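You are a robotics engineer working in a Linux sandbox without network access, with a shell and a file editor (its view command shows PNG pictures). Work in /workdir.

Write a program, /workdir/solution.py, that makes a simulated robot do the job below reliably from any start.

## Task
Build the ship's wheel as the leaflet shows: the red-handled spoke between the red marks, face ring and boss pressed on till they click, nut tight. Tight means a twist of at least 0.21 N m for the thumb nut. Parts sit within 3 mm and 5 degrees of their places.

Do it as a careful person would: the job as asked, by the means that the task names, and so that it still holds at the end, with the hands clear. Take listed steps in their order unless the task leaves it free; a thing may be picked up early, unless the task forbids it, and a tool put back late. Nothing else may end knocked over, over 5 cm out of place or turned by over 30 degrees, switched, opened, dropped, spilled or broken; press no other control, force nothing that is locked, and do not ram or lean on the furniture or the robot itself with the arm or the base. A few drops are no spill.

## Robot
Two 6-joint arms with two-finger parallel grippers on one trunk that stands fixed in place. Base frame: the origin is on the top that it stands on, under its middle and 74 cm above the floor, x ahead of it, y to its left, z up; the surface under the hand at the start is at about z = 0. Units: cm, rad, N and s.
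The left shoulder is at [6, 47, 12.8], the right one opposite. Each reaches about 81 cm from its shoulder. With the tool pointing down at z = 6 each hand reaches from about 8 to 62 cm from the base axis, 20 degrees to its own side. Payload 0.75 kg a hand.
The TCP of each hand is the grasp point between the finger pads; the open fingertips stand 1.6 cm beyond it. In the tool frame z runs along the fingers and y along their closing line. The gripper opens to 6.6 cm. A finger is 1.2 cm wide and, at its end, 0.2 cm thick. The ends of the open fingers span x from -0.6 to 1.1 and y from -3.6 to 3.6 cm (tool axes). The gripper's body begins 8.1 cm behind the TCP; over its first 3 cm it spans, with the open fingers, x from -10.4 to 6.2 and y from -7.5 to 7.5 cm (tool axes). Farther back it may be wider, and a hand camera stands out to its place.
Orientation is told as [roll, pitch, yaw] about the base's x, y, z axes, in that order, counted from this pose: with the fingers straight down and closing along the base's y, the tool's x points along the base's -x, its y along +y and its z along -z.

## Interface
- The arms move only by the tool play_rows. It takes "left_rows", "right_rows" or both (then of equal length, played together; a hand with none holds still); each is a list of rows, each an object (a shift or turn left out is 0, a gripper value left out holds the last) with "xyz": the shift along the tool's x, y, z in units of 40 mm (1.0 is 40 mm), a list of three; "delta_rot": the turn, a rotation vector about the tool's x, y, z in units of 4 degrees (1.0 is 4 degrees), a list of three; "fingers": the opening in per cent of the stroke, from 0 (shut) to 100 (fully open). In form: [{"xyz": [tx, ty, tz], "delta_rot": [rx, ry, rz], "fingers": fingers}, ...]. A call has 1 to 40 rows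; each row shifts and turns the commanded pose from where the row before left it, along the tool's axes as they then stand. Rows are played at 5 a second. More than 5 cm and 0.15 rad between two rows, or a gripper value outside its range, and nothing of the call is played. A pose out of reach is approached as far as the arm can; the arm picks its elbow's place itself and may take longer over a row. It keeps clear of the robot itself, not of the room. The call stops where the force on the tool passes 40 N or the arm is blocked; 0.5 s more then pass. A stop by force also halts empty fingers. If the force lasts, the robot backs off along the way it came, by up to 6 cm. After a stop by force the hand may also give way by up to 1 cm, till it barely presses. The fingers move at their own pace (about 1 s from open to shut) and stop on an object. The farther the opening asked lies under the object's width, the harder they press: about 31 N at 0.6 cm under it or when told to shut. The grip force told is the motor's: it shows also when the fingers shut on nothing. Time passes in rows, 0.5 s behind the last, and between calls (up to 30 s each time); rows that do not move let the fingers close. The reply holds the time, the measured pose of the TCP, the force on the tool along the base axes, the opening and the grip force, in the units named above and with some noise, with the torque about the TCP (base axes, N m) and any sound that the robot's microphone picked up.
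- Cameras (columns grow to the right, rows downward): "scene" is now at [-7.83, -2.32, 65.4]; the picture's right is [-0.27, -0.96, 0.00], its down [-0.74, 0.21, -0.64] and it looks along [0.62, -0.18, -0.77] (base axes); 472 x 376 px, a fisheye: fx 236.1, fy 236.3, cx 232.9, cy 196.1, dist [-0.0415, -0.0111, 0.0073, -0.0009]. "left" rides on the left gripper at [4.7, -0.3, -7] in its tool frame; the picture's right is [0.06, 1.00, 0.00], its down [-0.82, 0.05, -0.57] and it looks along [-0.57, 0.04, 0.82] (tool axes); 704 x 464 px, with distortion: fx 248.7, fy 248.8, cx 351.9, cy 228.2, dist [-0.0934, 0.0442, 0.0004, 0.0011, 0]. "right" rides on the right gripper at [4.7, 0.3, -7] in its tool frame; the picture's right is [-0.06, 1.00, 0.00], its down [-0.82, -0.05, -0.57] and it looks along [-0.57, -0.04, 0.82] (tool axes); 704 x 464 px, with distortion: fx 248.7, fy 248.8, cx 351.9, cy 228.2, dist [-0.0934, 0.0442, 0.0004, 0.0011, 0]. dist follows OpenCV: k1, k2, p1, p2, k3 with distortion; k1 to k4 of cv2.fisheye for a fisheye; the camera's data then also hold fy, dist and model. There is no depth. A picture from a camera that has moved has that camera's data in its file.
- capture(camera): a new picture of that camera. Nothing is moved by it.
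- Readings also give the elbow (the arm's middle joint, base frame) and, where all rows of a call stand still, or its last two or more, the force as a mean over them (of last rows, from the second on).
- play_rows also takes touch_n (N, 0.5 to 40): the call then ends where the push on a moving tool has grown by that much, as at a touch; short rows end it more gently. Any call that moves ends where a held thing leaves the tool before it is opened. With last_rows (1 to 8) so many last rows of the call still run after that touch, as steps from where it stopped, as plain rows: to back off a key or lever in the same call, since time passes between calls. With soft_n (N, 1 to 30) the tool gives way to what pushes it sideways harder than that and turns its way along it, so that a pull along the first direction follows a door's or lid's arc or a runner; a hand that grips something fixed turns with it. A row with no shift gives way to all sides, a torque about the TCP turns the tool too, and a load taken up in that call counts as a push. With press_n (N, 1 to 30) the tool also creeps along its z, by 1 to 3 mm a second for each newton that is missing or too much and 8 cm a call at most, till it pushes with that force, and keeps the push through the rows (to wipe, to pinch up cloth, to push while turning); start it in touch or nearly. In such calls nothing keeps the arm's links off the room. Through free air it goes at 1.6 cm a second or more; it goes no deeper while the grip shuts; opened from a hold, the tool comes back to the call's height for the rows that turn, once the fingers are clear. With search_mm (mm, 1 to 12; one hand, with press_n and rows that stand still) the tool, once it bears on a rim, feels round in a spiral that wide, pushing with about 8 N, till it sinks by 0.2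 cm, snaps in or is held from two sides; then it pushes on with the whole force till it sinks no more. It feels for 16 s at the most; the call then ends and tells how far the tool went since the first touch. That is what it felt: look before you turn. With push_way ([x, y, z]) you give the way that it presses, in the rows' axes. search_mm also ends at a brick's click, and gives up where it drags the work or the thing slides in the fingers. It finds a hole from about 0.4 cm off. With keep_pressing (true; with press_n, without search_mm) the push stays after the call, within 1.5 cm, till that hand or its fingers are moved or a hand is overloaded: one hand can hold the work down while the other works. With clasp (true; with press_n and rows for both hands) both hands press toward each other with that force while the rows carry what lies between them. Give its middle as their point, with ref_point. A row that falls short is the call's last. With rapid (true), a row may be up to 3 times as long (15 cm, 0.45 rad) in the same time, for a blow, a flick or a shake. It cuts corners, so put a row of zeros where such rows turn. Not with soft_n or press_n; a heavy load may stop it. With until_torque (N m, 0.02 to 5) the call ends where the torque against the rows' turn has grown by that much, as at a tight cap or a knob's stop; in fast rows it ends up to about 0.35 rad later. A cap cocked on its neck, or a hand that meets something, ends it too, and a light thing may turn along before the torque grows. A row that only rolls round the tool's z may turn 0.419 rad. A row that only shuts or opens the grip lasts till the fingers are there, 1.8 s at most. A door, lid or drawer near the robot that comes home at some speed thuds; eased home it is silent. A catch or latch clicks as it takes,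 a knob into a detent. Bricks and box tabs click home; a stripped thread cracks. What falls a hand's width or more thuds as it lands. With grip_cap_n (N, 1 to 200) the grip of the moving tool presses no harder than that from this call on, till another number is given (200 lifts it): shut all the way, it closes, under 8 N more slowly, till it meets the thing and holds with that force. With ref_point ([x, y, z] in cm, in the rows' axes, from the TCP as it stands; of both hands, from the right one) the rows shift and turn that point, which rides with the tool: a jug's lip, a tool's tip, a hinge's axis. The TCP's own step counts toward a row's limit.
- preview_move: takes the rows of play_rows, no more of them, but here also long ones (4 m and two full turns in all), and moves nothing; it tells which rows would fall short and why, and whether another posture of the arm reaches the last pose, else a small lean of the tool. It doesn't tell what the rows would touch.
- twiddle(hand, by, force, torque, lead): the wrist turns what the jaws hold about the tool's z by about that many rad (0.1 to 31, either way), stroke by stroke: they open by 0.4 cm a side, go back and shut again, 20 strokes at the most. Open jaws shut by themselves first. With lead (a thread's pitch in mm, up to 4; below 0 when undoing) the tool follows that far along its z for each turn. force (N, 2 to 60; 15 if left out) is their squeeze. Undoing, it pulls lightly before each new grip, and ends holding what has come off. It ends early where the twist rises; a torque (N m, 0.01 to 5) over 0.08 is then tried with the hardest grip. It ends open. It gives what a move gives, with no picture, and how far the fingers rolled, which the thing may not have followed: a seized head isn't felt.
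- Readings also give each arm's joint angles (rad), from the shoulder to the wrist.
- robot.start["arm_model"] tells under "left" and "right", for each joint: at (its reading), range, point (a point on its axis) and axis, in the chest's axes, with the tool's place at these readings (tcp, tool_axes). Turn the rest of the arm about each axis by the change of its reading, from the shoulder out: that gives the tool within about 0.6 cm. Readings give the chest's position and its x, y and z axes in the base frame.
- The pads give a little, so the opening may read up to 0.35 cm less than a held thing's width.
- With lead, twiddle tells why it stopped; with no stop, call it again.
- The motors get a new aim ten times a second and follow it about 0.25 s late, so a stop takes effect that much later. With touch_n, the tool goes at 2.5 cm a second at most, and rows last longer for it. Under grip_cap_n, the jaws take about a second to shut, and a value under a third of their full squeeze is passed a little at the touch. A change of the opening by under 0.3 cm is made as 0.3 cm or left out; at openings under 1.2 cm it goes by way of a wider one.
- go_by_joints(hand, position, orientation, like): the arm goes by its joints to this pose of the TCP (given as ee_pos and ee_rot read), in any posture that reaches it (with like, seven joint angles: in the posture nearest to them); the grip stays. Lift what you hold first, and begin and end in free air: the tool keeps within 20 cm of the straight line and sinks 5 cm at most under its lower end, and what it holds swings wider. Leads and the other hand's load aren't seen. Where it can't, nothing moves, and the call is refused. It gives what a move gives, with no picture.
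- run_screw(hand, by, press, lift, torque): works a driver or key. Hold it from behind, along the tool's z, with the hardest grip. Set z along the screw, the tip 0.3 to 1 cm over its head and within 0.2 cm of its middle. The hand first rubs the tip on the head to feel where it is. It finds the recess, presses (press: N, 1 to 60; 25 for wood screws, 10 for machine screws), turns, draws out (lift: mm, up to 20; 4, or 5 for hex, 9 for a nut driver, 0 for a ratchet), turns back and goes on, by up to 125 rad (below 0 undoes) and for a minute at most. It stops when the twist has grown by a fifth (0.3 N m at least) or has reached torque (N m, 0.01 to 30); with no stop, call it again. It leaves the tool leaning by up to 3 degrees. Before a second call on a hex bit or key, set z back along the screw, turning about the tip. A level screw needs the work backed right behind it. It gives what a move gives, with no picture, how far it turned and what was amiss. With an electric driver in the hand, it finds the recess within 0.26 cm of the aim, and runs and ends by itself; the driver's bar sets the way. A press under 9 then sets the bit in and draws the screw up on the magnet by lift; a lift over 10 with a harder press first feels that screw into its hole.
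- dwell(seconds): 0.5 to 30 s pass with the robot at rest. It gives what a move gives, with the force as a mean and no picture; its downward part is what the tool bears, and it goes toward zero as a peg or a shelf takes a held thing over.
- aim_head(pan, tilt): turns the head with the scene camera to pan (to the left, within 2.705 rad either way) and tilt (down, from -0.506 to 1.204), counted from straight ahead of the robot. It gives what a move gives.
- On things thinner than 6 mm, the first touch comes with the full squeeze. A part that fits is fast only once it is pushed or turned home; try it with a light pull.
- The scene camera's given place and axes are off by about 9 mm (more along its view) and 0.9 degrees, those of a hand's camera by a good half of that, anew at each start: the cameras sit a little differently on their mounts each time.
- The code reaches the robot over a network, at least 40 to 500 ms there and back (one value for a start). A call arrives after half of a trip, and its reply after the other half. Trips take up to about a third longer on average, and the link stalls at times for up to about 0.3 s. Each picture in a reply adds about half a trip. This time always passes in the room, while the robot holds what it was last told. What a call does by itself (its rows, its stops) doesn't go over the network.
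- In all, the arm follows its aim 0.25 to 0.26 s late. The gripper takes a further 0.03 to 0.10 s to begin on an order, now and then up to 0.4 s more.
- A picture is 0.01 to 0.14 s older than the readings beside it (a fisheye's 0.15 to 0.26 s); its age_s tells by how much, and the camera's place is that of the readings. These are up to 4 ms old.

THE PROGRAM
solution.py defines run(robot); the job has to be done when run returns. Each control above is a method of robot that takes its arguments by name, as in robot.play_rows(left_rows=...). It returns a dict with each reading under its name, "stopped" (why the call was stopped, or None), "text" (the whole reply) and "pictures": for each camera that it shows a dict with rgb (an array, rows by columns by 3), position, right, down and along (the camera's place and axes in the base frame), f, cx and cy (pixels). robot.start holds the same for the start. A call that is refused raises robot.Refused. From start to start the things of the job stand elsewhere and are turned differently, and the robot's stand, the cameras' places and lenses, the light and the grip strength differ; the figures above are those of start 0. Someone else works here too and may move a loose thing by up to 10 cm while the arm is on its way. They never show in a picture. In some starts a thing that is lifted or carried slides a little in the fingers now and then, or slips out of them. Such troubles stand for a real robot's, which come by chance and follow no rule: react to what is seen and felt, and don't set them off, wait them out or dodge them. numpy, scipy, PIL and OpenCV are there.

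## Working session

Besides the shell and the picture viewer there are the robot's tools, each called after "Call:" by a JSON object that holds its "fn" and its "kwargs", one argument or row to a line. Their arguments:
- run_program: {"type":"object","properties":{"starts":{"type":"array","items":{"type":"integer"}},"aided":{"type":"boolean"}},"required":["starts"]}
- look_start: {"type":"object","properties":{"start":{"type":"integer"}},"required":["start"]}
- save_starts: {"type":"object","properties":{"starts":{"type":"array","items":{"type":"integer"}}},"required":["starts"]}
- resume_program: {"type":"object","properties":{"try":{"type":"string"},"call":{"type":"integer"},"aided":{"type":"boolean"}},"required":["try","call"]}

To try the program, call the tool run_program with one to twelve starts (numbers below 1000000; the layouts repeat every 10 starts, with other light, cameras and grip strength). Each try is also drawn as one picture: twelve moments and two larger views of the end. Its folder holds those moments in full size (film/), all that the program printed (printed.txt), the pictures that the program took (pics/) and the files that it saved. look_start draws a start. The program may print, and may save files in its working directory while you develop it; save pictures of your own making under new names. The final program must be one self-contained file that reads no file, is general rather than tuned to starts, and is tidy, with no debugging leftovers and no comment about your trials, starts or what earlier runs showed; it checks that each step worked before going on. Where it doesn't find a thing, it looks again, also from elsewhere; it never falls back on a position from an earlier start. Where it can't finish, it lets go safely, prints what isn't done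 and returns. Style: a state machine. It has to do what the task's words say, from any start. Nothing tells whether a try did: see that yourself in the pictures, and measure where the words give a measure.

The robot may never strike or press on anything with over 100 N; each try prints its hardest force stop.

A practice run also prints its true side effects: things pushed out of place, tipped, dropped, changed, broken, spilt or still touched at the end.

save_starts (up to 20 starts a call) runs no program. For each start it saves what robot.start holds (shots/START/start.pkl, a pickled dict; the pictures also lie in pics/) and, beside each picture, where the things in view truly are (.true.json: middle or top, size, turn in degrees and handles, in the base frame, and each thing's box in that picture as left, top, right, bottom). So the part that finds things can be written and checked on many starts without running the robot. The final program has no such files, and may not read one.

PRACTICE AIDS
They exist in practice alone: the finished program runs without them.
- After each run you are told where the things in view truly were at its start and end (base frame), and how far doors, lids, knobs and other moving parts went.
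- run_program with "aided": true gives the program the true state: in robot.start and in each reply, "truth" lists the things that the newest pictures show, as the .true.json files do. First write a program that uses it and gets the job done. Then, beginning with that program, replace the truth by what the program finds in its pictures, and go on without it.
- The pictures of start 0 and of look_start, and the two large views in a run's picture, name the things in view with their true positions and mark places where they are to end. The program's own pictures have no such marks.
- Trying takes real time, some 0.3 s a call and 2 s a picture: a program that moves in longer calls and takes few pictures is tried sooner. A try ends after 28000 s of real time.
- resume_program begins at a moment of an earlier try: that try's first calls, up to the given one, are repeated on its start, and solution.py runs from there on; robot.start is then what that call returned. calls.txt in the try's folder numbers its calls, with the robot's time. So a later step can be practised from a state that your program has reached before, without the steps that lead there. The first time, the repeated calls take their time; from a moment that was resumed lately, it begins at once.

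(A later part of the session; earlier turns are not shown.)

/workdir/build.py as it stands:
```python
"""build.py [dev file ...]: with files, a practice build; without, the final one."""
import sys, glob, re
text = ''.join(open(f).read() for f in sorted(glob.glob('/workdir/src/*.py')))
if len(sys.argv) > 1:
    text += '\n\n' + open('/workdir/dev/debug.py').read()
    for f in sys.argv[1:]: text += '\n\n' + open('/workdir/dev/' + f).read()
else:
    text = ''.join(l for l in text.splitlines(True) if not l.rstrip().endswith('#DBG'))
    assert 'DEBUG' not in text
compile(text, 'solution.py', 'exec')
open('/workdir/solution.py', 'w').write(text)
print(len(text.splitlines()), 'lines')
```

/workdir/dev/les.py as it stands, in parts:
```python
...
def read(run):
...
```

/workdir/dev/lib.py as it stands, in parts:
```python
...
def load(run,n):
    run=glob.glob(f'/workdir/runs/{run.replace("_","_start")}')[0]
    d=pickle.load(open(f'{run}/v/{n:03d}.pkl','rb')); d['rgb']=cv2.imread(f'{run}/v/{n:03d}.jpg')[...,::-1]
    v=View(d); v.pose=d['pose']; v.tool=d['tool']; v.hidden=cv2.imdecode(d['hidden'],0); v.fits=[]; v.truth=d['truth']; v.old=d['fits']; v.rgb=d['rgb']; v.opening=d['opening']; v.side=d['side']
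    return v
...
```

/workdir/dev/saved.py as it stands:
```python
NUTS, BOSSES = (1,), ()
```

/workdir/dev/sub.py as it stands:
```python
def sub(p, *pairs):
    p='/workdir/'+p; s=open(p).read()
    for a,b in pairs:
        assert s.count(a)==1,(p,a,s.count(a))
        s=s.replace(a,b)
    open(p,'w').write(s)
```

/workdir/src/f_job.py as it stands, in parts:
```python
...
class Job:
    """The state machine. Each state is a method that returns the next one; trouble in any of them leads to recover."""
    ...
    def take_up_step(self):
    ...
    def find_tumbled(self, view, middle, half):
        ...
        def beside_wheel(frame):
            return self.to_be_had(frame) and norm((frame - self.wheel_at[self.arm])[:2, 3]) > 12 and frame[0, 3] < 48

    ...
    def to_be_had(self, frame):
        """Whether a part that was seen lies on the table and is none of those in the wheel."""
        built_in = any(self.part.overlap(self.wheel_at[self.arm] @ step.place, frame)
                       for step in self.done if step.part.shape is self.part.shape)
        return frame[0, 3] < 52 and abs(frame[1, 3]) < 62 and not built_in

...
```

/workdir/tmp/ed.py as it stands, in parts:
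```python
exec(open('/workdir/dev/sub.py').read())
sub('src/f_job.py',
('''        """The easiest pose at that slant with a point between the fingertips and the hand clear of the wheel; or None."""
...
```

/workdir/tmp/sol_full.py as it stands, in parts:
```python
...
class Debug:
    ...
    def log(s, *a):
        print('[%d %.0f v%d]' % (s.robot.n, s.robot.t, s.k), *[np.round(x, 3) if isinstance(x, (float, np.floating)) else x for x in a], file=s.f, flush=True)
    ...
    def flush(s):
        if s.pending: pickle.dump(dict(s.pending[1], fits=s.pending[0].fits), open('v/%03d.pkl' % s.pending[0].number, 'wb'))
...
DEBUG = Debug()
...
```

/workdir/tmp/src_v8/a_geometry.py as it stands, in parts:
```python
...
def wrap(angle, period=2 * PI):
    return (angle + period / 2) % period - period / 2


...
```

```bash
cd /workdir && grep -n -B32 -A12 "doesn't click" runs/048_start122/log.txt | cut -c1-250; grep -n "found\|TROUBLE" runs/048_start122/log.txt | tail -32 | cut -c1-250; grep -n -B3 -A5 "15.5, -41.9" runs/048_start121/log.txt | cut -c1-250;  grep -n -B6 -A6 "not where" runs/048_start124/log.txt | cut -c1-250
```

```text
302-[943 1371 v86] gripped 2.42 [-0.2  0.  -0.   0.   0.1 -0. ]
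303-[945 1373 v86] == carry boss 1 right
304-[952 1384 v86] == line_up boss 1 right
305-[953 1384 v87]   slid? 0.537 0.976 [-1.2  0.   3.1  0.  -0.   0. ]
306-[953 1384 v87] held 0.976 41 [-1.4  0.3  4.   0.   0.1 -0. ]
307-[953 1384 v87] wheel 0.783 512 [ 0.7 -0.3  1.9 -0.  -0.1 -0. ] T[29.7, 1.7, 3.1] -31/0
308-[953 1384 v87]   off [-1.4  1.1 50.9  0.2  0.2  0. ] T[-0.2, -0.1, 11.4] -47/0
309-[957 1389 v88] held 0.951 41 [-1.5  0.3  4.1  0.   0.1 -0. ]
310-[957 1389 v88] wheel 0.729 388 [ 0.8  0.   1.6  0.1 -0.2  0. ] T[29.7, 1.7, 3.1] -31/0
311-[957 1389 v88]   off [-0.6  0.   9.9 -0.1  0.4  0. ] T[-0.1, -0.1, 7.3] -47/0
312-[960 1393 v89] held 0.951 41 [-1.5  0.3  4.1  0.   0.1 -0. ]
313-[960 1393 v89] wheel 0.737 391 [-1.1  0.3 -2.3  0.   0.3  0.1] T[29.7, 1.7, 3.1] -31/0
314-[960 1393 v89]   off [ 0.2 -1.  13.5  0.1 -0.   0. ] T[0.1, -0.1, 7.7] -47/0
315-[963 1397 v90] held 0.976 41 [-1.5  0.3  4.1  0.   0.1 -0. ]
316-[963 1397 v90] wheel 0.735 393 [ 0.1 -0.4  0.7  0.   0.1  0. ] T[29.7, 1.7, 3.1] -31/0
317-[963 1397 v90]   off [-0.3  0.7 10.4 -0.   0.1  0. ] T[-0.1, 0.0, 7.4] -47/0
318-[963 1397 v90] == lower boss 1 right
319-[966 1401 v91] held 0.951 41 [-1.5  0.3  4.1  0.   0.1 -0. ]
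320-[966 1401 v91] wheel 0.714 367 [ 0.2 -0.6  1.7 -0.1 -0.1 -0. ] T[29.7, 1.6, 3.1] -31/0
321-[966 1401 v91]   off [-0.1 -0.1 -0.6 -0.1  0.4  0. ] T[0.0, 0.1, 6.3] -47/0
322-[966 1401 v91] == press_held_boss boss 1 right
323-[967 1406 v91] press 14 False [(array([30.   ,  2.073,  7.144]), [0.5, 2.9, 17.3])]
324-[968 1409 v91] press 17 False [(array([30.   ,  2.073,  7.144]), [0.0, 0.1, 19.9])]
325-[969 1410 v91] == release boss 1 right
326-[974 1417 v91] == check boss 1 right
327-[975 1417 v92] wheel 0.757 506 [ 0.4  1.  -2.6 -0.  -0.1 -0. ] T[29.7, 1.6, 3.1] -31/0
328-[975 1417 v92] in place? boss 0.984 64 [ 0.  -0.1 -0.4 -0.   0.   0. ] T[0.0, 0.0, 6.3] -47/0
329-[975 1417 v92] == fasten boss 1 right
330-[975 1417 v92] == press_loose_boss boss 1 right
331-[984 1432 v92] press 14 False [(array([29.754,  1.917,  8.713]), [-0.7, -4.7, 11.4])]
332-[985 1435 v92] press 20 False [(array([29.764,  1.897,  8.703]), [0.3, 0.1, 25.4])]
333-[986 1438 v92] press 26 False [(array([29.765,  1.877,  8.703]), [1.3, 2.6, 25.6])]
334:[989 1442 v92] !! TROUBLE it doesn't click
335-[990 1442 v92]    truth [([29.7, 1.6, 3.1], -31.0, 0), ([29.7, 1.6, 6.3], -47.0, 0)]
336-[990 1442 v92] == recover boss 1 right
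337-[994 1447 v92] == survey boss 1 right
338-[1002 1457 v93] wheel 0.761 763 [-0.3 -0.   0.9 -0.1  0.1  0.1] T[29.7, 1.6, 3.1] -31/0
339-[1002 1457 v93] in place? face ring 0.813 471 [-0.  0.  0.  0. -0. -0.] T[0.0, 0.0, 4.0] -121/0
340-[1002 1457 v93] in place? hub plate 0.622 299 [ 0.2  1.1  0.   3.5  0.9 -0. ] T[0.0, 0.1, 3.9] -78/0
341-[1002 1457 v93] in place? thumb nut 0.764 144 [  6.7  -2.3 -18.1  -1.1  -3.4   0. ] T[0.0, 0.0, 4.8] 14/0
342-[1002 1457 v93] in place? boss 1.0 64 [ 1.2 -0.5 -5.9 -0.  -0.   0. ] T[0.0, 0.0, 6.3] -47/0
343-[1007 1467 v94] wheel 0.741 725 [ 0.2 -1.   1.  -0.1  0.  -0. ] T[29.7, 1.6, 3.1] -31/0
344-[1007 1467 v94] in place? hub plate 0.608 296 [0.5 0.2 0.2 0.  0.  0. ] T[0.0, 0.1, 3.9] -78/0
345-[1007 1467 v94] in place? thumb nut 0.678 143 [  6.1   1.5 -12.7  -0.3  -0.   -0. ] T[0.0, 0.0, 4.8] 14/0
346-[1012 1477 v95] wheel 0.688 722 [-0.3  0.2 -1.6  0.2 -0.1  0.1] T[29.7, 1.6, 3.1] -31/0
27:[98 139 v15] found [(0.84, [30.1, -28.9, 1.7])]
65:[199 260 v25] found []
66:[205 266 v26] found []
67:[211 275 v27] found [(0.85, [29.8, -28.8, 1.2])]
99:[265 348 v35] found [(0.86, [38.5, -42.7, 0.3])]
103:[314 414 v37] found [(1.0, [34.5, -34.0, 0.4])]
153:[433 592 v49] found [(1.0, [38.3, -42.5, 0.6])]
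158:[475 650 v50] !! TROUBLE it had tumbled
162:[482 660 v51] found [(0.96, [39.1, -43.0, 2.0])]
167:[527 730 v52] !! TROUBLE it had tumbled
171:[534 738 v53] found [(1.0, [38.2, -42.3, 0.7])]
215:[644 907 v63] found [(1.0, [38.4, -42.6, 0.7])]
220:[686 964 v64] !! TROUBLE it had tumbled
224:[693 974 v65] found [(0.96, [39.1, -43.1, 2.0])]
229:[738 1035 v66] !! TROUBLE it had tumbled
233:[745 1043 v67] found [(1.0, [38.0, -42.4, 0.7])]
295:[925 1346 v84] found [(1.0, [29.8, -45.4, -0.1])]
334:[989 1442 v92] !! TROUBLE it doesn't click
350:[1017 1490 v96] !! TROUBLE it has left its slot
363:[1038 1523 v99] found [(0.6, [34.6, -3.3, 0.5])]
374:[1054 1570 v101] !! TROUBLE it is not where it was
378:[1061 1579 v102] found []
379:[1067 1591 v103] found []
380:[1073 1604 v104] found [(0.56, [28.3, -6.0, -0.3]), (0.59, [28.4, -6.5, 3.7])]
381:[1079 1616 v105] found [(0.56, [28.3, -6.0, -0.3]), (0.59, [28.4, -6.5, 3.7])]
382:[1085 1629 v106] found [(0.56, [28.3, -6.0, -0.3]), (0.59, [28.4, -6.5, 3.7]), (0.72, [15.1, -41.8, 1.8])]
385:[1085 1629 v106] !! TROUBLE it is out of reach
389:[1092 1643 v107] found [(0.61, [11.8, -37.7, 2.6]), (0.69, [15.4, -42.5, 0.8])]
390:[1098 1658 v108] found [(0.61, [11.8, -37.7, 2.6]), (0.69, [15.4, -42.5, 0.8]), (0.79, [15.0, -41.9, 1.1])]
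393:[1098 1658 v108] !! TROUBLE it is out of reach
156-[564 652 v46] found []
157-[570 661 v47] found []
158-[576 669 v48] found []
159:[582 678 v49] found [(0.68, [15.5, -41.9, 1.0]), (0.72, [12.2, -37.4, 0.8])]
160-[582 678 v49] == plan_grasp thumb nut 2 right
161-[582 678 v49] == turn_up thumb nut 2 right
162-[582 678 v49] !! TROUBLE it is out of reach
163-[583 678 v49]    truth [([24.8, 1.0, 3.1], 76.0, 0), ([35.8, -46.2, 2.4], -31.0, 90)]
164-[583 678 v49] == recover thumb nut 2 right
167-[526 713 v51] == recover thumb nut 2 right
168-[526 713 v51] == find_part thumb nut 2 right
169-[532 723 v52] found [(0.7, [40.1, -40.5, 0.9])]
170-[532 723 v52] == plan_grasp thumb nut 2 right
171-[532 723 v52] == turn_up thumb nut 2 right
172-[538 737 v53] tumbled 0.536 138 [ 41.727 -38.274   0.578] 1.608 133.435 [{'name': 'thumb nut', 'centre': [40.8, -38.6, 2.4], 'size': [3.0, 3.0, 1.0], 'yaw': 30.0, 'tilt': 90, 'foot_top_z': [0.5, 4.3]}]
173:[538 737 v53] !! TROUBLE it is not where it was
174-[539 737 v53]    truth [([25.2, 8.2, 3.1], 86.0, 0), ([40.8, -38.6, 2.4], 30.0, 90)]
175-[539 737 v53] == recover thumb nut 2 right
176-[539 737 v53] == find_part thumb nut 2 right
177-[548 749 v54] found [(0.64, [40.1, -40.5, 2.6])]
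178-[554 761 v55] found [(0.64, [40.1, -40.5, 2.6]), (0.8, [41.2, -38.9, 1.4])]
179-[554 761 v55] == plan_grasp thumb nut 2 right
```

```bash
cd /workdir && awk '$1>=960 && $1<=990' runs/048_start122/mycalls.txt | cut -c1-260; grep -h "heard" runs/048_start12*/mycalls.txt | sed 's/.*heard/heard/' | cut -c1-120 | sort | uniq -c | sort -rn | head -20
```

```text
960 1392.9 capture {'camera': 'right'} 
961 1395.9 go_by_joints {'hand': 'right'} [30.3, 1.28, 8.43] F [-1.4, -2.8, -1.7] M [0.16, -0.04, 0.02] 2.42 31.8 
962 1397.0 go_by_joints {'hand': 'right'} [30.15, 1.38, 8.15] F [-3.3, -8.9, -1.8] M [0.11, 0.01, -0.02] 2.42 32.1 
963 1397.0 capture {'camera': 'right'} 
964 1400.0 go_by_joints {'hand': 'right'} [30.24, 1.37, 8.03] F [-0.2, 2.4, 2.4] M [-0.14, 0.01, -0.02] 2.42 32.3 
965 1401.0 go_by_joints {'hand': 'right'} [30.27, 1.34, 7.23] F [-0.1, 1.3, 2.5] M [-0.12, 0.12, 0.01] 2.42 31.9 
966 1401.0 capture {'camera': 'right'} 
967 1405.7 play_rows {'right_rows': 11} [30.24, 1.32, 7.04] F [0.5, 2.9, 17.3] M [0.03, 0.06, 0.02] 2.42 31.9 
968 1408.7 play_rows {'right_rows': 11} [30.24, 1.32, 7.04] F [0.0, 0.1, 19.9] M [0.15, -0.02, 0.01] 2.42 31.9 
969 1410.5 play_rows {'right_rows': 5} [30.22, 1.34, 7.03] F [2.3, 6.9, 3.8] M [-0.2, 0.17, 0.02] 2.42 31.7 
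970 1411.5 go_by_joints {'hand': 'right'} [30.22, 1.34, 7.02] F [4.3, 9.6, 3.8] M [-0.13, 0.14, -0.02] 2.42 31.7 
971 1413.8 play_rows {'right_rows': 2} [30.24, 1.32, 7.04] F [-2.0, -4.8, -1.5] M [0.16, -0.04, 0.02] 3.92 0.0 
972 1414.8 go_by_joints {'hand': 'right'} [30.25, 1.4, 7.35] F [-0.9, -1.0, -3.4] M [0.19, -0.05, 0.0] 3.92 0.2 
973 1415.9 go_by_joints {'hand': 'right'} [30.23, 1.38, 9.12] F [1.7, 4.4, -2.3] M [-0.06, 0.07, -0.02] 3.92 0.0 
974 1416.9 go_by_joints {'hand': 'right'} [30.22, 1.4, 11.02] F [-0.9, 0.7, -3.6] M [0.15, -0.03, -0.03] 3.92 0.0 
975 1416.9 capture {'camera': 'right'} 
976 1421.3 play_rows {'right_rows': 2} [30.23, 1.38, 11.41] F [-0.5, 0.0, -3.6] M [0.15, -0.03, 0.01] 0.0 23.6 
977 1422.2 go_by_joints {'hand': 'right'} [30.28, 1.36, 11.45] F [2.5, 3.6, 0.8] M [-0.08, 0.1, 0.05] 0.0 23.7 
978 1423.7 play_rows {'right_rows': 3} [30.19, 1.21, 9.85] F [5.4, 10.7, -0.2] M [-0.09, 0.06, -0.01] 0.0 23.8 
979 1424.8 go_by_joints {'hand': 'right'} [30.18, 1.21, 9.86] F [5.1, 8.6, -1.4] M [0.0, 0.0, -0.02] 0.0 23.2 
980 1425.8 go_by_joints {'hand': 'right'} [30.06, 1.27, 9.85] F [5.4, 10.8, -0.1] M [-0.15, 0.03, -0.05] 0.0 23.4 
981 1426.8 go_by_joints {'hand': 'right'} [30.08, 1.19, 9.67] F [-2.1, -3.2, 2.2] M [0.14, 0.01, -0.02] 0.0 23.3 
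982 1427.8 go_by_joints {'hand': 'right'} [30.06, 1.23, 9.23] F [0.1, 1.1, 2.4] M [-0.14, 0.02, 0.04] 0.0 23.7 
983 1428.9 go_by_joints {'hand': 'right'} [30.03, 1.28, 8.87] F [1.8, 5.0, 2.0] M [-0.15, 0.03, 0.0] 0.0 23.3 
984 1431.9 play_rows {'right_rows': 11} [29.95, 1.16, 8.5] F [-0.7, -4.7, 11.4] M [0.25, -0.12, -0.03] 0.0 23.4 
985 1434.9 play_rows {'right_rows': 11} [29.96, 1.14, 8.49] F [0.3, 0.1, 25.4] M [0.0, 0.08, 0.01] 0.0 23.4 
986 1437.9 play_rows {'right_rows': 11} [29.96, 1.12, 8.49] F [1.3, 2.6, 25.6] M [0.12, -0.09, -0.03] 0.0 23.7 
987 1439.7 play_rows {'right_rows': 5} [29.88, 1.08, 8.5] F [-0.5, 1.6, -0.3] M [-0.1, 0.0, -0.04] 0.0 23.8 
988 1440.7 go_by_joints {'hand': 'right'} [29.86, 1.09, 8.62] F [0.1, 0.0, -4.8] M [0.17, -0.04, -0.01] 0.0 24.0 
989 1441.8 go_by_joints {'hand': 'right'} [29.89, 1.12, 11.4] F [0.5, 3.4, -2.9] M [0.11, -0.02, -0.01] 0.0 23.5 
      7 heard': 'snap'}
```

```bash
cd /workdir && python3 - <<'E'
import glob,re
for f in sorted(glob.glob('runs/0[34]*/log.txt')):
    L=open(f).read().split('\n')
    for i,l in enumerate(L):
        if '== press_held_boss' in l:
            off=L[i-1].split('off')[-1].strip()
            pr=[re.search(r'press (\d+) (\w+)',k).groups() for k in L[i+1:i+14] if '] press ' in k]
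            heard=[k for k in L[i-8:i+14] if 'heard' in k]
            print(f[5:-8],off[:70],pr,len(heard))
E
```

```text
030_start51 [-0.1 -0.1  1.4 -0.1  0.   0. ] T[0.0, 0.1, 6.4] -49/1 [('6', 'False'), ('11', 'True'), ('16', 'True')] 1
030_start52 [-0.2 -0.3  0.3 -0.1  0.   0. ] T[0.0, -0.1, 6.4] -56/0 [('6', 'False'), ('11', 'True'), ('16', 'True')] 1
036_start100 [-0.3  0.1  0.5  0.  -0.1  0. ] T[0.0, 0.0, 6.4] -179/1 [('6', 'False'), ('11', 'True'), ('16', 'True')] 1
036_start101 [-0.4 -0.1  0.6 -0.1  0.2  0. ] T[0.0, 0.0, 6.4] -14/0 [('6', 'False'), ('11', 'True'), ('16', 'True')] 1
037_start100 [ 0.3  0.4  2.2  0.  -0.1  0. ] T[0.0, 0.0, 6.5] 179/0 [('6', 'False'), ('11', 'True'), ('16', 'True')] 1
038_start50 [-0.3  0.   0.9 -0.1 -0.1  0. ] T[0.0, 0.0, 6.4] -179/0 [('6', 'True'), ('11', 'True')] 1
038_start51 [-0.3 -0.4  1.  -0.2  0.   0. ] T[0.0, 0.1, 6.4] -33/0 [('6', 'True'), ('11', 'True')] 1
038_start52 [ 0.5 -0.3  0.7  0.1 -0.1  0. ] T[-0.1, -0.1, 6.4] -67/1 [('6', 'True'), ('11', 'True')] 1
038_start53 [-0.3  0.3  2.   0.1  0.3  0. ] T[0.1, -0.2, 6.6] 149/14 [('6', 'False'), ('11', 'False'), ('16', 'True')] 1
038_start54 [ 0.3 -0.3  1.4  0.   0.2  0. ] T[0.0, 0.1, 6.4] 125/0 [('6', 'False'), ('11', 'True'), ('16', 'True')] 1
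038_start57 [-0.5 -0.1  0.7  0.1  0.1  0. ] T[0.0, 0.0, 6.4] -145/0 [('6', 'True'), ('11', 'True')] 1
039_start110 [ 0.4  0.2  0.4 -0.  -0.2  0. ] T[0.0, 0.0, 6.4] -179/0 [('6', 'True'), ('11', 'True')] 1
039_start111 [-0.3 -0.3  0.7 -0.2  0.1  0. ] T[0.1, 0.0, 6.4] -14/0 [('6', 'True'), ('11', 'True')] 1
039_start112 [-0.6 -0.1  0.9  0.1  0.2  0. ] T[0.0, -0.1, 6.4] -76/0 [('6', 'False'), ('11', 'True'), ('16', 'True')] 1
039_start113 [ 0.  -0.3  0.6 -0.2  0.2  0. ] T[0.0, 0.1, 6.4] -73/1 [('6', 'True'), ('11', 'True')] 1
039_start114 [-0.2 -0.   0.2 -0.   0.   0. ] T[0.0, 0.0, 6.3] 159/0 [('6', 'False'), ('11', 'False'), ('16', 'False'), ('8', 'False'), ('14', 'False'), ('20', 'False'), ('26', 'False')] 0
039_start115 [ 0.  -0.1  0.9  0.1  0.   0. ] T[0.1, 0.0, 6.4] -74/0 [('6', 'True'), ('11', 'True')] 1
039_start116 [-0.1 -0.1  1.   0.   0.1  0. ] T[0.0, 0.0, 6.4] -58/0 [('6', 'True'), ('11', 'True')] 1
039_start117 [-0.2  0.1  0.6 -0.   0.2  0. ] T[0.0, 0.0, 6.4] -121/0 [('6', 'False'), ('11', 'True'), ('16', 'True')] 1
039_start118 [-0.   0.1  1.3  0.  -0.2  0. ] T[-0.1, 0.0, 6.4] -117/1 [('6', 'False'), ('11', 'True'), ('16', 'True')] 1
039_start119 [0.5 0.1 0.5 0.1 0.1 0. ] T[0.0, 0.0, 6.4] -85/0 [('6', 'True'), ('11', 'True')] 1
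041_start114 [ 0.3  0.8  1.2  0.4 -0.   0. ] T[0.0, 0.0, 6.4] 125/1 [] 0
041_start114 [ 0.2 -0.3  0.6 -0.1 -0.2  0. ] T[0.0, 0.1, 6.4] 123/0 [('14', 'True'), ('17', 'True'), ('14', 'False'), ('20', 'False'), ('26', 'False')] 1
041_start116 [-0.4 -0.3  2.7  0.1  0.2  0. ] T[0.0, 0.1, 6.6] -85/0 [] 1
041_start118 [ 0.3 -0.1  1.  -0.1  0.1  0. ] T[0.0, 0.0, 6.4] -117/0 [] 1
042_start110 [ 0.3 -0.   1.2  0.1 -0.   0. ] T[0.0, 0.0, 6.4] -119/0 [] 0
042_start110 [0.2 0.5 2.  0.1 0.  0. ] T[0.0, 0.0, 6.5] -117/0 [('14', 'True'), ('17', 'True'), ('14', 'False'), ('20', 'False'), ('26', 'False')] 1
042_start114 [0.1 0.9 1.1 0.  0.2 0. ] T[0.0, -0.1, 6.4] 124/0 [] 1
042_start116 [-0.2 -0.   1.   0.  -0.1  0. ] T[0.1, 0.0, 6.4] -108/0 [] 0
042_start116 [ 0.3  0.3  2.1 -0.  -0.1  0. ] T[0.1, 0.0, 6.5] -102/0 [('14', 'True'), ('17', 'True'), ('14', 'False'), ('20', 'False'), ('26', 'False')] 1
042_start118 [ 0.1  0.1  1.3 -0.1 -0.   0. ] T[-0.1, 0.0, 6.4] -110/0 [] 1
043_start120 [ 0.3 -0.5  2.4 -0.1 -0.   0. ] T[0.0, 0.0, 6.6] -179/0 [('14', 'True'), ('17', 'True')] 1
043_start121 [-0.1 -0.1  1.5  0.2  0.2  0. ] T[0.0, 0.0, 6.5] -16/0 [('14', 'True'), ('17', 'True')] 1
043_start123 [-0.1  0.1  1.7  0.   0.1  0. ] T[0.0, 0.0, 6.5] -74/0 [('14', 'True'), ('17', 'True')] 1
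043_start124 [ 0.3  0.4  1.7  0.3 -0.1  0. ] T[0.0, 0.1, 6.4] 138/1 [('14', 'True'), ('17', 'True')] 1
043_start125 [0.3 0.3 0.8 0.  0.1 0. ] T[0.0, -0.1, 6.4] -56/0 [('14', 'True'), ('17', 'True')] 1
043_start126 [ 0.3 -0.   1.5  0.1  0.2  0. ] T[0.0, 0.0, 6.4] -88/0 [('14', 'True'), ('17', 'True')] 1
043_start127 [-0.  -0.1  0.9 -0.  -0.1  0. ] T[0.0, 0.0, 6.4] -121/0 [('14', 'True'), ('17', 'True')] 1
043_start128 [-0.3 -0.7  0.6  0.3 -0.2  0. ] T[0.0, 0.0, 6.4] -100/1 [('14', 'True'), ('17', 'True')] 1
043_start129 [ 0.  -0.   1.9 -0.   0.   0. ] T[0.0, 0.0, 6.5] -86/0 [('14', 'True'), ('17', 'True')] 1
043_start130 [ 0.  -0.1  0.4  0.1 -0.2  0. ] T[0.0, 0.0, 6.4] -149/0 [('14', 'True'), ('17', 'True')] 1
043_start134 [-0.2  0.2  1.5  0.  -0.1  0. ] T[0.1, 0.0, 6.4] 128/3 [('14', 'True'), ('17', 'True')] 1
047_start127 [-0.2  0.2  1.5  0.1  0.2  0. ] T[0.0, 0.0, 6.5] 86/1 [('14', 'True'), ('17', 'True')] 1
048_start121 [-0.  -0.2  1.4  0.   0.1  0. ] T[0.0, 0.0, 6.5] -15/0 [('14', 'True'), ('17', 'True')] 1
048_start122 [-0.1 -0.1 -0.6 -0.1  0.4  0. ] T[0.0, 0.1, 6.3] -47/0 [('14', 'False'), ('17', 'False'), ('14', 'False'), ('20', 'False'), ('26', 'False')] 0
048_start124 [ 0.1  0.7  1.6  0.3 -0.1  0. ] T[0.0, 0.0, 6.4] 127/2 [('14', 'True'), ('17', 'True')] 1
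048_start129 [-0.1 -0.1  1.2  0.1 -0.   0. ] T[-0.1, 0.0, 6.5] -56/0 [('14', 'True'), ('17', 'True')] 1
```

```bash
cd /workdir && cat dev/resume.py; ls runs | grep -E "^04[0-2]"; cat runs/040*/printed.txt | cut -c1-200 | head -20; grep -h "pull\|==" runs/040*/log.txt | cut -c1-160 | head -40; sed -n 985,992p runs/048_start122/calls.txt | cut -c1-200
```

```text
def run(robot):
    spy = DEBUG.wrap(robot)
    print(list(robot.start)[:40], list(robot.start.get('pictures', {})))
    if 'arm_model' not in robot.start:
        spy.start = dict(pickle.load(open('/workdir/shots/%d/start.pkl' % SAVED, 'rb')), **robot.start)
    if 'scene' not in spy.start.get('pictures', {}):
        spy.start = dict(spy.start, pictures=robot.capture(camera='scene')['pictures'])
    job = Job(spy)
    try: job.run()
    finally: DEBUG.flush()
040_start114
041_start110
041_start114
041_start116
041_start118
042_start110
042_start114
042_start116
042_start118
{'stopped': None, 'text': 'time: 1133.5\nleft_ee_pos: [27.82, 33.65, 20.4]\nleft_ee_rot: [-0.032, 0.043, -0.006]\nleft_ft_force: [0.2, -0.4, 0.5]\nleft_moment: [0.0, -0.05, 0.02]\nleft_opening: 4.83\n
CAPTURE {'stopped': None, 'text': 'taken', 'taken': ''}
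DWELL time: 1135.3
left_ee_pos: [27.82, 33.66, 20.41]
left_ee_rot: [-0.032, 0.043, -0.006]
left_ft_force: [-0.2, -1.6, -0.4]
left_mean force: [0.54, -0.49, 0.06]
left_moment: [0.04, -0.01, 0.03]
left_opening: 4.83
left_grip_force: 0.0
left_joint angles: [0.51, -0.323, 0.0, 1.986, 0.049, 1.501, 0.501]
left_elbow: [2.62, 48.9, 43.1]
right_ee_pos: [25.12, 7.79, 7.11]
right_ee_rot: [0.031, 0.186, -2.126]
right_ft_force: [0.6, 1.2, 9.7]
right_mean force: [0.83, 1.15, 9.57]
right_moment: [-0.17, 0.25, -0.04]
right_opening: 2.43
right_grip_force: 29.5
right_joint angles: [1.262, 0.75, 0.0, 0.951, -0.08, 1.265, -2.876]
985 1434.9 s play_rows
986 1437.9 s play_rows
987 1439.7 s play_rows
988 1440.7 s go_by_joints
989 1441.8 s go_by_joints
990 1442.1 s capture
991 1443.3 s go_by_joints
992 1444.2 s go_by_jointsgrep: runs/040*/log.txt: No such file or directory
```

```bash
cd /workdir && ls runs/040_start114; cat runs/040_start114/printed.txt | cut -c1-250 | grep -v "^left_\|^right_\|^chest\|^head" | head -40; grep -h "pull" runs/04[12]*/log.txt | cut -c1-180 | head -40
```

```text
calls.txt
film
film.png
pics
printed.txt
solution.py
{'stopped': None, 'text': 'time: 1133.5\nleft_ee_pos: [27.82, 33.65, 20.4]\nleft_ee_rot: [-0.032, 0.043, -0.006]\nleft_ft_force: [0.2, -0.4, 0.5]\nleft_moment: [0.0, -0.05, 0.02]\nleft_opening: 4.83\nleft_grip_force: 0.2\nleft_joint angles: [0.51, -0
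CAPTURE {'stopped': None, 'text': 'taken', 'taken': ''}
DWELL time: 1135.3
[647 731 v83] == try_by_pull face ring 4 right
[659 743 v85] pull -0.126 0.845 2.02 T[21.1, -1.0, 3.1] 152/0 T[0.1, -0.1, 4.9] -28/0
[767 857 v95] == try_by_pull face ring 4 right
[779 869 v97] pull 0.244 0.302 2.02 T[21.0, -1.3, 3.2] 151/1 T[0.0, 0.0, 4.1] -29/1
[947 1053 v112] == try_by_pull face ring 4 right
[959 1064 v114] pull 0.247 0.28 1.98 T[20.9, -2.6, 3.2] 152/1 T[0.0, 0.0, 4.1] 61/1
[1069 1178 v124] == try_by_pull face ring 4 right
[1081 1190 v126] pull 0.153 0.313 1.98 T[20.6, -3.8, 3.2] 151/1 T[0.0, 0.0, 4.1] 61/1
[1264 1409 v140] == try_by_pull face ring 4 right
[1276 1422 v142] pull 0.271 0.291 1.98 T[20.3, -4.9, 3.2] 151/1 T[0.0, 0.0, 4.1] 60/1
[686 779 v90] == try_by_pull face ring 4 left
[698 790 v92] pull -0.095 0.866 1.98 T[25.1, 8.3, 3.1] 86/0 T[0.1, 0.0, 5.0] -94/0
[804 901 v101] == try_by_pull face ring 4 left
[816 913 v103] pull 0.32 0.352 1.98 T[25.0, 8.5, 3.3] 86/1 T[0.1, -0.1, 4.1] -94/1
[953 1048 v119] == try_by_pull face ring 4 left
[965 1061 v121] pull 0.362 0.401 1.98 T[24.8, 9.1, 3.3] 86/1 T[0.0, 0.0, 4.2] -94/1
[1281 1476 v157] == try_by_pull boss 1 left
[1288 1482 v159] pull -0.005 0.979 2.5 T[24.7, 9.2, 3.1] 86/0 T[0.0, 0.0, 7.4] 126/0
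[1365 1570 v168] == try_by_pull boss 1 left
[1372 1576 v170] pull 0.344 0.36 2.46 T[24.5, 9.5, 3.5] 86/1 T[0.1, 0.0, 6.7] 123/1
[663 866 v85] == try_by_pull face ring 4 right
[675 879 v87] pull 0.046 0.654 2.0 T[34.9, 1.8, 3.1] 157/0 T[0.0, 0.0, 4.7] 157/1
[786 1021 v98] == try_by_pull face ring 4 right
[798 1034 v100] pull 0.276 0.391 2.0 T[34.8, 1.7, 3.2] 156/1 T[0.0, 0.0, 4.1] 157/1
[1020 1316 v119] == try_by_pull face ring 4 right
[1032 1330 v121] pull 0.122 0.209 1.98 T[34.5, 0.6, 3.2] 158/1 T[0.1, 0.0, 4.1] -112/1
[1305 1671 v145] == try_by_pull face ring 4 right
[1317 1684 v147] pull 0.433 0.351 1.98 T[33.5, -0.6, 3.2] 158/1 T[0.0, 0.0, 4.1] 68/1
[641 709 v82] == try_by_pull face ring 4 right
[649 718 v83] pull 0.0 0.05 2.02 T[21.1, -1.0, 3.1] 151/0 T[0.0, -0.1, 4.2] -29/0
[652 720 v84] pull -0.036 0.289 2.02 T[21.1, -1.0, 3.1] 151/0 T[0.0, -0.1, 4.4] -29/0
[655 722 v85] pull -0.052 0.697 2.02 T[21.1, -1.0, 3.1] 151/0 T[0.0, -0.1, 4.8] -28/0
[658 724 v86] pull -0.223 1.145 2.02 T[21.1, -1.0, 3.1] 151/0 T[0.1, -0.1, 5.3] -29/0
[661 727 v87] pull -0.221 1.485 2.02 T[21.1, -1.0, 3.1] 151/0 T[0.1, -0.1, 5.6] -29/0
[664 729 v88] pull -0.256 1.945 2.02 T[21.1, -1.0, 3.1] 151/0 T[0.1, -0.1, 6.0] -29/0
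[771 841 v98] == try_by_pull face ring 4 right
[779 850 v99] pull 0.0 -0.01 2.02 T[21.1, -1.1, 3.1] 151/0 T[0.0, 0.0, 4.0] -29/0
[782 852 v100] pull 0.072 0.127 2.02 T[21.1, -1.2, 3.1] 151/0 T[0.0, 0.0, 4.0] -29/0
[785 854 v101] pull 0.264 0.288 2.02 T[21.1, -1.3, 3.2] 151/1 T[0.0, 0.0, 4.1] -29/1
[788 856 v102] pull 0.42 0.474 2.02 T[21.0, -1.3, 3.3] 151/2 T[0.0, 0.0, 4.2] -29/2
```

```bash
cd /workdir && cat runs/040_start114/solution.py | tail -20; tail -22 runs/040_start114/printed.txt | cut -c1-200; grep -c . runs/040_start114/calls.txt
```

```text
import numpy as np
def run(robot):
    print({k: v for k, v in robot.start.items() if k not in ('pictures', 'truth', 'arm_model')})
    r = robot.capture(camera='right'); print('CAPTURE', {k: v for k, v in r.items() if k not in ('pictures', 'truth')})
    r = robot.dwell(seconds=1); print('DWELL', r['text'])
DWELL time: 1135.3
left_ee_pos: [27.82, 33.66, 20.41]
left_ee_rot: [-0.032, 0.043, -0.006]
left_ft_force: [-0.2, -1.6, -0.4]
left_mean force: [0.54, -0.49, 0.06]
left_moment: [0.04, -0.01, 0.03]
left_opening: 4.83
left_grip_force: 0.0
left_joint angles: [0.51, -0.323, 0.0, 1.986, 0.049, 1.501, 0.501]
left_elbow: [2.62, 48.9, 43.1]
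right_ee_pos: [25.12, 7.79, 7.11]
right_ee_rot: [0.031, 0.186, -2.126]
right_ft_force: [0.6, 1.2, 9.7]
right_mean force: [0.83, 1.15, 9.57]
right_moment: [-0.17, 0.25, -0.04]
right_opening: 2.43
right_grip_force: 29.5
right_joint angles: [1.262, 0.75, 0.0, 0.951, -0.08, 1.265, -2.876]
right_elbow: [13.6, -23.39, 30.71]
chest position: [0.02, -0.0, 12.8]
chest axes: [[1.0, 0.0, 0.0001], [0.0, 1.0, 0.0], [-0.0001, 0.0, 1.0]]
head pan, tilt: [-0.009, 0.93]
921
```

Call:
{"fn": "save_starts", "kwargs": {
  "starts": [122]
}}

```text
shots/122: start.pkl, pics/000_scene.true.json, pics/000_right.true.json, pics/000_left.true.json
```

```bash
cd /workdir && cat > dev/silent.py <<'E'
class Long(list):
    def __len__(s): return 11
def run(robot):
    spy = DEBUG.wrap(robot)
    if 'arm_model' not in robot.start:
        spy.start = dict(pickle.load(open('/workdir/shots/%d/start.pkl' % SAVED, 'rb')), **robot.start)
    spy.start = dict(spy.start, pictures=robot.capture(camera='scene')['pictures'])
    job = Job(spy)
    job.done, job.steps = Long(job.steps[8:11]), job.steps[11:]
    job.take_up_step(); job.handled = job.pressed = True; job.hint = np.array([29.7, 1.6, 5.4])
    job.uncalibrated = job.uncalibrated[:1]
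    try: job.run()
    finally: DEBUG.flush()
E
echo "SAVED = 122" > dev/saved.py; python3 build.py saved.py silent.py
```

```text
2019 lines
```

Call:
{"fn": "resume_program", "kwargs": {
  "try": "048_start122",
  "call": 990,
  "aided": true
}}

```text
start 122: the program ran to its end; ended at 1564 s after 89 calls; force stops 0; side effects: none; picture: runs/050_start122/film.png
truly, at the start (base frame, cm): wheel back middle [29.7, 1.7, 3.1], turned -31.0 degrees; red handled spoke middle [35.9, 30.9, 2.3], turned -93.0 degrees; spoke middle [35.7, 27.1, 2.3], turned -93.0 degrees; spoke middle [35.5, 23.3, 2.3], turned -93.0 degrees; spoke middle [36.9, 49.9, 2.3], turned -93.0 degrees; spoke middle [36.7, 46.1, 2.3], turned -93.0 degrees; spoke middle [36.5, 42.3, 2.3], turned -93.0 degrees; spoke middle [36.3, 38.5, 2.3], turned -93.0 degrees; spoke middle [36.1, 34.7, 2.3], turned -93.0 degrees; hub plate middle [29.5, -29.3, 1.4], turned -76.0 degrees; face ring middle [29.5, -29.3, 2.2], turned -76.0 degrees; thumb nut middle [37.7, -43.3, 1.4], turned -76.0 degrees; red boss middle [29.0, -45.5, 1.8], turned -76.0 degrees; leaflet middle [60.4, 3.5, 13.3], turned -91.0 degrees; wheel parts board middle [35.6, 36.7, 1.3], turned -93.0 degrees; wheel parts board middle [30.5, -33.2, 0.8], turned -76.0 degrees
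truly, at the end (base frame, cm): wheel back middle [29.6, 1.5, 3.1], turned -31.0 degrees; red handled spoke middle [35.9, 30.9, 2.3], turned -93.0 degrees; spoke middle [35.7, 27.1, 2.3], turned -93.0 degrees; spoke middle [35.5, 23.3, 2.3], turned -93.0 degrees; spoke middle [36.9, 49.9, 2.3], turned -93.0 degrees; spoke middle [36.7, 46.1, 2.3], turned -93.0 degrees; spoke middle [36.5, 42.3, 2.3], turned -93.0 degrees; spoke middle [36.3, 38.5, 2.3], turned -93.0 degrees; spoke middle [36.1, 34.7, 2.3], turned -93.0 degrees; hub plate middle [29.6, 1.6, 3.9], turned -78.0 degrees; face ring middle [29.6, 1.5, 4.0], turned -121.0 degrees; red boss middle [29.6, 1.5, 6.3], turned -47.0 degrees; wheel parts board middle [30.7, -33.2, 0.8], turned -76.0 degrees; wheel parts board middle [35.6, 36.7, 1.3], turned -93.0 degrees
truly, parts that move: left small pail handle turns from 0 (shut) to 266 (open) degrees: -0 at the start, -0 to -0 on the way, -0 at the end
The wheel is built.
```

```bash
cd /workdir; grep -n "pull\|==\|in place" runs/050_start122/log.txt | cut -c1-200
```

```text
1:[0 1442 v0] == find_wheel boss 1 right
2:[0 1442 v0] == calibrate boss 1 right
12:[40 1503 v7] == make_room boss 1 right
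13:[40 1503 v7] == find_part boss 1 right
15:[46 1512 v8] == plan_grasp boss 1 right
17:[46 1512 v8] == approach boss 1 right
20:[55 1524 v10] == grip boss 1 right
22:[63 1534 v10] == try_by_pull boss 1 right
24:[66 1536 v11] pull 0.0 -0.01 2.41 T[29.7, 1.6, 3.1] -31/0 T[0.0, 0.0, 6.3] -47/0
26:[69 1539 v12] pull 0.07 0.063 2.41 T[29.6, 1.4, 3.2] -31/0 T[0.0, 0.1, 6.4] -47/0
28:[72 1542 v13] pull 0.658 0.653 2.41 T[29.6, 1.4, 3.8] -31/1 T[0.0, 0.1, 7.0] -47/1
29:[75 1546 v13] == release boss 1 right
30:[80 1552 v13] == check boss 1 right
32:[81 1552 v14] in place? boss 0.953 64 [ 0.3  0.  -2.  -0.  -0.  -0. ] T[0.0, 0.0, 6.3] -47/0
33:[81 1552 v14] == fasten boss 1 right
34:[81 1552 v14] == finish boss 1 right
```

```bash
cd /workdir && python3 - <<'E'
exec(open('/workdir/dev/sub.py').read())
sub('src/f_job.py',
("""            return self.to_be_had(frame) and norm((frame - self.wheel_at[self.arm])[:2, 3]) > 12 and frame[0, 3] < 48""",
"""            return self.to_be_had(frame) and norm((frame - self.wheel_at[self.arm])[:2, 3]) > 12 and 18 < frame[0, 3] < 48"""))
E
python3 build.py && awk 'length>125' solution.py; grep -n "DEBUG\|DBG\|open(" solution.py; python3 -m pyflakes solution.py 2>&1 | head; rm -rf tmp/src_v9; cp -r src tmp/src_v9; cp solution.py tmp/final_v9.py; diff tmp/final_v7.py solution.py | head -300; sed -n 1,60p solution.py
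```

```text
1910 lines
python3.13: No module named pyflakes
442c442
<     """A convex turned shape without creases: its outline is its silhouette."""
---
>     """A convex turned shape with a socket in its foot. From above, its outline is its silhouette."""
444,445c444,445
<     def __init__(self, section):
<         super().__init__(section, section[1:2], 0.2, smooth=True)
---
>     def __init__(self, section, socket):
>         super().__init__(section, [(socket, 0)], 0.1, smooth=True)
452c452,453
<         return np.c_[self.cloud[(rays @ outward.T).argmax(0)], np.cross(outward, towards)]
---
>         silhouette = np.c_[self.cloud[(rays @ outward.T).argmax(0)], np.cross(outward, towards)]
>         return np.vstack([silhouette, self.fixed]) if towards[2] > 0.4 else silhouette
521c522
< BOSS_SHAPE = Dome([(0, 0), (1.31, 0), (1.31, 0.92), (1.15, 1.26), (0.905, 1.51), (0.46, 1.665), (0, 1.715)])
---
> BOSS_SHAPE = Dome([(0, 0), (1.31, 0), (1.31, 0.92), (1.15, 1.26), (0.905, 1.51), (0.46, 1.665), (0, 1.715)], 0.41)
585,588c586,587
<     def sweep(self, view, middle, half, height, count):
<         """The places on a level plane at which the picture looks most like this part."""
<         plane = pose((middle[0], middle[1], height + self.face))
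<         colours, seen, places = view.laid_onto(plane, half, self.cell)
---
>     def likeness(self, colours, seen):
>         """For each cell of a plan view, how much it looks like this part, and at which turn."""
609a609,615
>         return best, yaws
> 
>     def sweep(self, view, middle, half, height, count):
>         """The places on a level plane at which the picture looks most like this part."""
>         plane = pose((middle[0], middle[1], height + self.face))
>         colours, seen, places = view.laid_onto(plane, half, self.cell)
>         best, yaws = self.likeness(colours, seen)
611c617
<         for _ in range(count):
---
>         while len(found) < count and (best.max() > 0 or not found):
660c666,667
<         outer = fit_outline(view, self.shape, shifted(fit.pose, 0.4 * unit(view.eye - fit.pose[:3, 3])), self.DOUBT, (3, 2, 2))
---
>         nearer = shifted(fit.pose, 0.4 * unit(view.eye - fit.pose[:3, 3]))
>         outer = fit_outline(view, self.shape, nearer, self.DOUBT, (3, 2, 2))
663a671,696
> class Tumbled(Part):
>     """A small part that has come to rest on its rim or upside down, tipped by one of the given angles."""
>     DOUBT = (1, 1, 1, 0.15, 0.1, 0.001)
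>     MIDDLE = 0.5 * UP
> 
>     def __init__(self, part, colour, angles):
>         super().__init__(part.name, part.shape, [(circle(0.6, 0.5, 12), colour)], 0.5, (1.4,), 0.2, 0.6)
>         self.colour, self.angles = colour, angles
> 
>     def likeness(self, colours, seen):
>         """How much each cell looks like a lone spot of the part's colour."""
>         shades = np.clip(60 * np.log(colours + 12) - 140, 0, 255).astype(np.uint8)
>         contrast = np.minimum(norm(cv2.absdiff(shades, cv2.medianBlur(shades, 45)), axis=-1), 50)
>         spots = cv2.GaussianBlur(contrast * self.colour(colours) * seen, (0, 0), 3)
>         around = cv2.dilate(spots, cv2.circle(np.zeros((27, 27), np.uint8), (13, 13), 13, 1))
>         return spots - around - 9, np.zeros(seen.shape)
> 
>     def locate(self, view, guess, reach):
>         middle = carry(guess, self.MIDDLE)
>         spots = [middle + farther * unit(middle - view.eye) for farther in (0, -0.8, 0.8)]
>         angles = {*self.angles, PI} if tilt(guess) > 2.4 else self.angles
>         return max((self.fit(view, [pose(spot, turn_z(k * PI / 12) @ turn([0, angle, 0])) @ pose(-self.MIDDLE)
>                                     for spot in spots for k in range(24 if angle < PI else 1)], reach)
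>                     for angle in angles), key=Fit.merit)
> 
> 
703a737
> TUMBLED = {NUT: Tumbled(NUT, is_grey, [PI / 2]), BOSS: Tumbled(BOSS, is_red, [PI / 2, PI])}
929,930c963,964
<     def reach(self, goal):
<         """The joint readings for a pose that the arm can work in, with the hand's body clear of the table; or None."""
---
>     def reach(self, goal, lowest=6.5):
>         """The joint readings for a pose that the arm can work in, with the hand's body above that height; or None."""
932c966
<         clear = joints is not None and self.crowding(joints) < 2.5 and carry(goal, self.BODY)[:, 2].min() > 6.5
---
>         clear = joints is not None and self.crowding(joints) < 2.5 and carry(goal, self.BODY)[:, 2].min() > lowest
1114c1148
< def strain(arm, goal):
---
> def strain(arm, goal, lowest=6.5):
1116c1150
<     low, high = arm.reach(goal), arm.reach(shifted(goal, 5 * UP))
---
>     low, high = arm.reach(goal, lowest), arm.reach(shifted(goal, 5 * UP))
1171c1205,1206
<         self.tried, self.plans, self.goes, self.twist = [], 0, 0, 0
---
>         self.tried, self.facing = [], UP
>         self.plans = self.goes = self.strokes = self.twist = 0
1361a1397
>         """Looks from one lookout after another. Once a find has come to nothing, a weak one is only the last resort."""
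1366a1403
>         fits, enough = [], 0.7 if self.step.setbacks and isinstance(self.trouble, PartLost) else 0
1375,1380c1412,1428
<             fits = self.part.find_all(arm.look(), target, 20, self.to_be_had)
<             if fits:
<                 self.note_lying(max(fits, key=lambda fit: fit.merit() / (1 + len(self.tries_at(fit.pose)))).pose)
<                 self.plans = 0
<                 return self.plan_grasp
<         raise Trouble("it can't be found")
---
>             view = arm.look()
>             fits += self.part.find_all(view, target, 20, self.to_be_had) + self.find_tumbled(view, target, 20)
>             if any(fit.good(enough) for fit in fits):
>                 break
>         if not fits:
>             raise Trouble("it can't be found")
>         self.note_lying(max(fits, key=lambda fit: fit.merit() / (1 + len(self.tries_at(fit.pose)))).pose)
>         self.plans = 0
>         return self.plan_grasp
> 
>     def find_tumbled(self, view, middle, half):
>         """Fits of a small part that has been handled, as it may lie beside the wheel after a fall."""
>         def beside_wheel(frame):
>             return self.to_be_had(frame) and norm((frame - self.wheel_at[self.arm])[:2, 3]) > 12 and 18 < frame[0, 3] < 48
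> 
>         model = TUMBLED.get(self.part)
>         return model.find_all(view, middle, half, beside_wheel) if model and self.handled else []
1392a1441,1443
>         """The nut's faces look alike, so its top is taken to face the way it was left."""
>         if self.part is NUT and not self.astray and frame[:3, 2] @ (self.facing + 0.3 * UP) < 0:
>             frame = frame @ pose(NUT_SHAPE.height * UP, turn([PI, 0, 0]))
1413a1465,1466
>         if self.part in TUMBLED and tilt(self.lying) > 1:
>             return self.turn_up
1443a1497
>         fits += self.find_tumbled(view, before[:3, 3], 6)
1483c1537
<         self.picked_at, self.held, self.goes = arm.tool, inv(arm.tool) @ self.lying, 0
---
>         self.picked_at, self.held, self.goes, self.strokes = arm.tool, inv(arm.tool) @ self.lying, 0, 0
1497a1552,1608
>     def slanted_grasp(self, point, yaws, pitch):
>         """The easiest pose at that slant with a point between the fingertips, clear of wheel and leaflet; or None."""
>         def cost(goal):
>             body = carry(goal, Arm.BODY)
>             at_wheel = (body[:, 2] < 7.5) & (norm(body[:, :2] - self.wheel_at[self.arm][:2, 3], axis=1) < 18)
>             at_leaflet = (body[:, 0] > 44 + 0.4 * body[:, 2]) & (np.abs(body[:, 1]) < 34)
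>             blocked = (at_wheel | at_leaflet).any() or self.obstruction(self.arm, goal, 5)
>             return np.inf if blocked else strain(self.arm, goal, 2)
> 
>         goal = min((pose(point, tool_axes(yaw, pitch)) @ pose((-0.3, 0, -1.1)) for yaw in yaws), key=cost)
>         return goal if np.isfinite(cost(goal)) else None
> 
>     def sight_tumbled(self):
>         """Looks at a tumbled part from close by and at a slant, since many things look like a disc seen edge on."""
>         arm, middle = self.arm, self.lying[:3, 3]
>         ahead = bearing(middle - arm.shoulder)
>         yaw = ahead + (tilt(self.lying) < 2.4) * wrap(bearing(self.lying[:, 2]) - ahead, PI)
>         goal = viewpoint(arm, middle - 6 * heading(yaw), 15, yaw)
>         if goal is None:
>             raise PartLost("it is out of reach")
>         arm.travel(goal)
>         fit = TUMBLED[self.part].locate(arm.look(), self.lying, 24)
>         if not fit.good(0.7):
>             raise PartLost("it is not where it was")
>         self.note_lying(fit.pose)
> 
>     def turn_up(self):
>         """Takes a tumbled part at a slant and sets it down at the opposite one, where it lay at first.
> 
>         From its rim it then tips onto its foot; from upside down it first comes onto its rim.
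>         """
>         self.sight_tumbled()
>         arm, upside_down = self.arm, tilt(self.lying) > 2.4
>         middle = carry(self.lying, Tumbled.MIDDLE)
>         spot = middle if self.origin is None else self.origin[:3, 3] + 1.2 * UP
>         slants = ((0.67, -0.9), (-0.9, 0.67)) if upside_down else ((0.4, -0.6), (-0.5, 0.5), (0, -0.9), (-0.23, 0.67))
>         for first, last in slants:
>             yaws = self.step.turns if upside_down else [bearing(self.lying[:, 2]) + PI * (last > first)]
>             start, end = self.slanted_grasp(middle, yaws, first), self.slanted_grasp(spot, self.step.turns, last)
>             if start is not None and end is not None:
>                 break
>         else:
>             raise PartLost("it is out of reach")
>         self.handled = True
>         arm.set_opening(self.step.gape)
>         arm.travel(shifted(start, 3 * UP))
>         arm.move(start, step=0.7)
>         arm.ease()
>         arm.set_opening(0)
>         if abs(arm.opening - self.step.width) > 0.5:
>             raise Trouble("it is not in the fingers")
>         arm.travel(shifted(end, 2 * UP))
>         arm.move(end, step=0.7)
>         self.free_hands()
>         self.hint, self.facing, self.lying = spot, (end @ inv(start) @ self.lying)[:3, 2], None
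>         raise PartLost("it had tumbled")
> 
1692c1803,1805
<             if len(heights) > 22 or (len(heights) > 6 and heights[-1] > max(0.1, heights[-6] - 0.12)):
---
>             if heights[-1] < 0.35 - 0.1 * self.strokes:
>                 return self.take_off_nut
>             if len(heights) > 18 or (len(heights) > 6 and heights[-1] > max(0.1, heights[-6] - 0.12)):
1698c1811
<             start = arm.joints[5]
---
>             start, self.strokes = arm.joints[5], self.strokes + 1
1711a1825,1830
> 
>     def take_off_nut(self):
>         """A nut that slides down the stud without being turned is upside down. It is set aside to be turned over."""
>         self.use(min(self.arms, key=lambda arm: norm(self.origin[:3, 3] - arm.shoulder)))
>         self.lying, self.facing, self.astray, self.plans = self.wheel_at[self.arm] @ self.step.place, -UP, True, 0
>         return self.plan_grasp
"""Builds the ship's wheel: spokes, face ring, hub plate, thumb nut and boss.

The parts are found by fitting models of their edges to the pictures. The same fits calibrate each
arm and its camera. A state machine takes the leaflet's steps in order and checks each of them.
Lengths are in cm, angles in rad; a pose is a 4 x 4 matrix, in the base frame unless named otherwise.
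"""
from copy import copy
from dataclasses import dataclass
from functools import cached_property
from itertools import accumulate, product

import cv2
import numpy as np
from numpy.linalg import inv, norm
from scipy.optimize import least_squares
from scipy.spatial.transform import Rotation

PI = np.pi
UP = np.array([0.0, 0.0, 1.0])
DOWNWARD = np.diag([-1.0, 1.0, -1.0])


class Trouble(Exception):
    """A step did not go as planned."""


class PartLost(Trouble):
    """The part to be taken is not where it was thought to be."""


class WheelLost(Trouble):
    """The wheel is not where it was."""


# ---------------------------------------------------------------- geometry

def pose(position=(0, 0, 0), rotation=np.eye(3)):
    result = np.eye(4)
    result[:3, :3], result[:3, 3] = rotation, position
    return result


def crossing(vector):
    """The matrix that takes the cross product with a vector."""
    x, y, z = vector
    return np.array([[0, -z, y], [z, 0, -x], [-y, x, 0]])


def turn(vector):
    angle = norm(vector) + 1e-12
    cross = crossing(vector) / angle
    return np.eye(3) + np.sin(angle) * cross + (1 - np.cos(angle)) * cross @ cross


def turn_z(angle):
    return turn([0, 0, angle])


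def turn_vector(rotation):
    return Rotation.from_matrix(rotation).as_rotvec()
```

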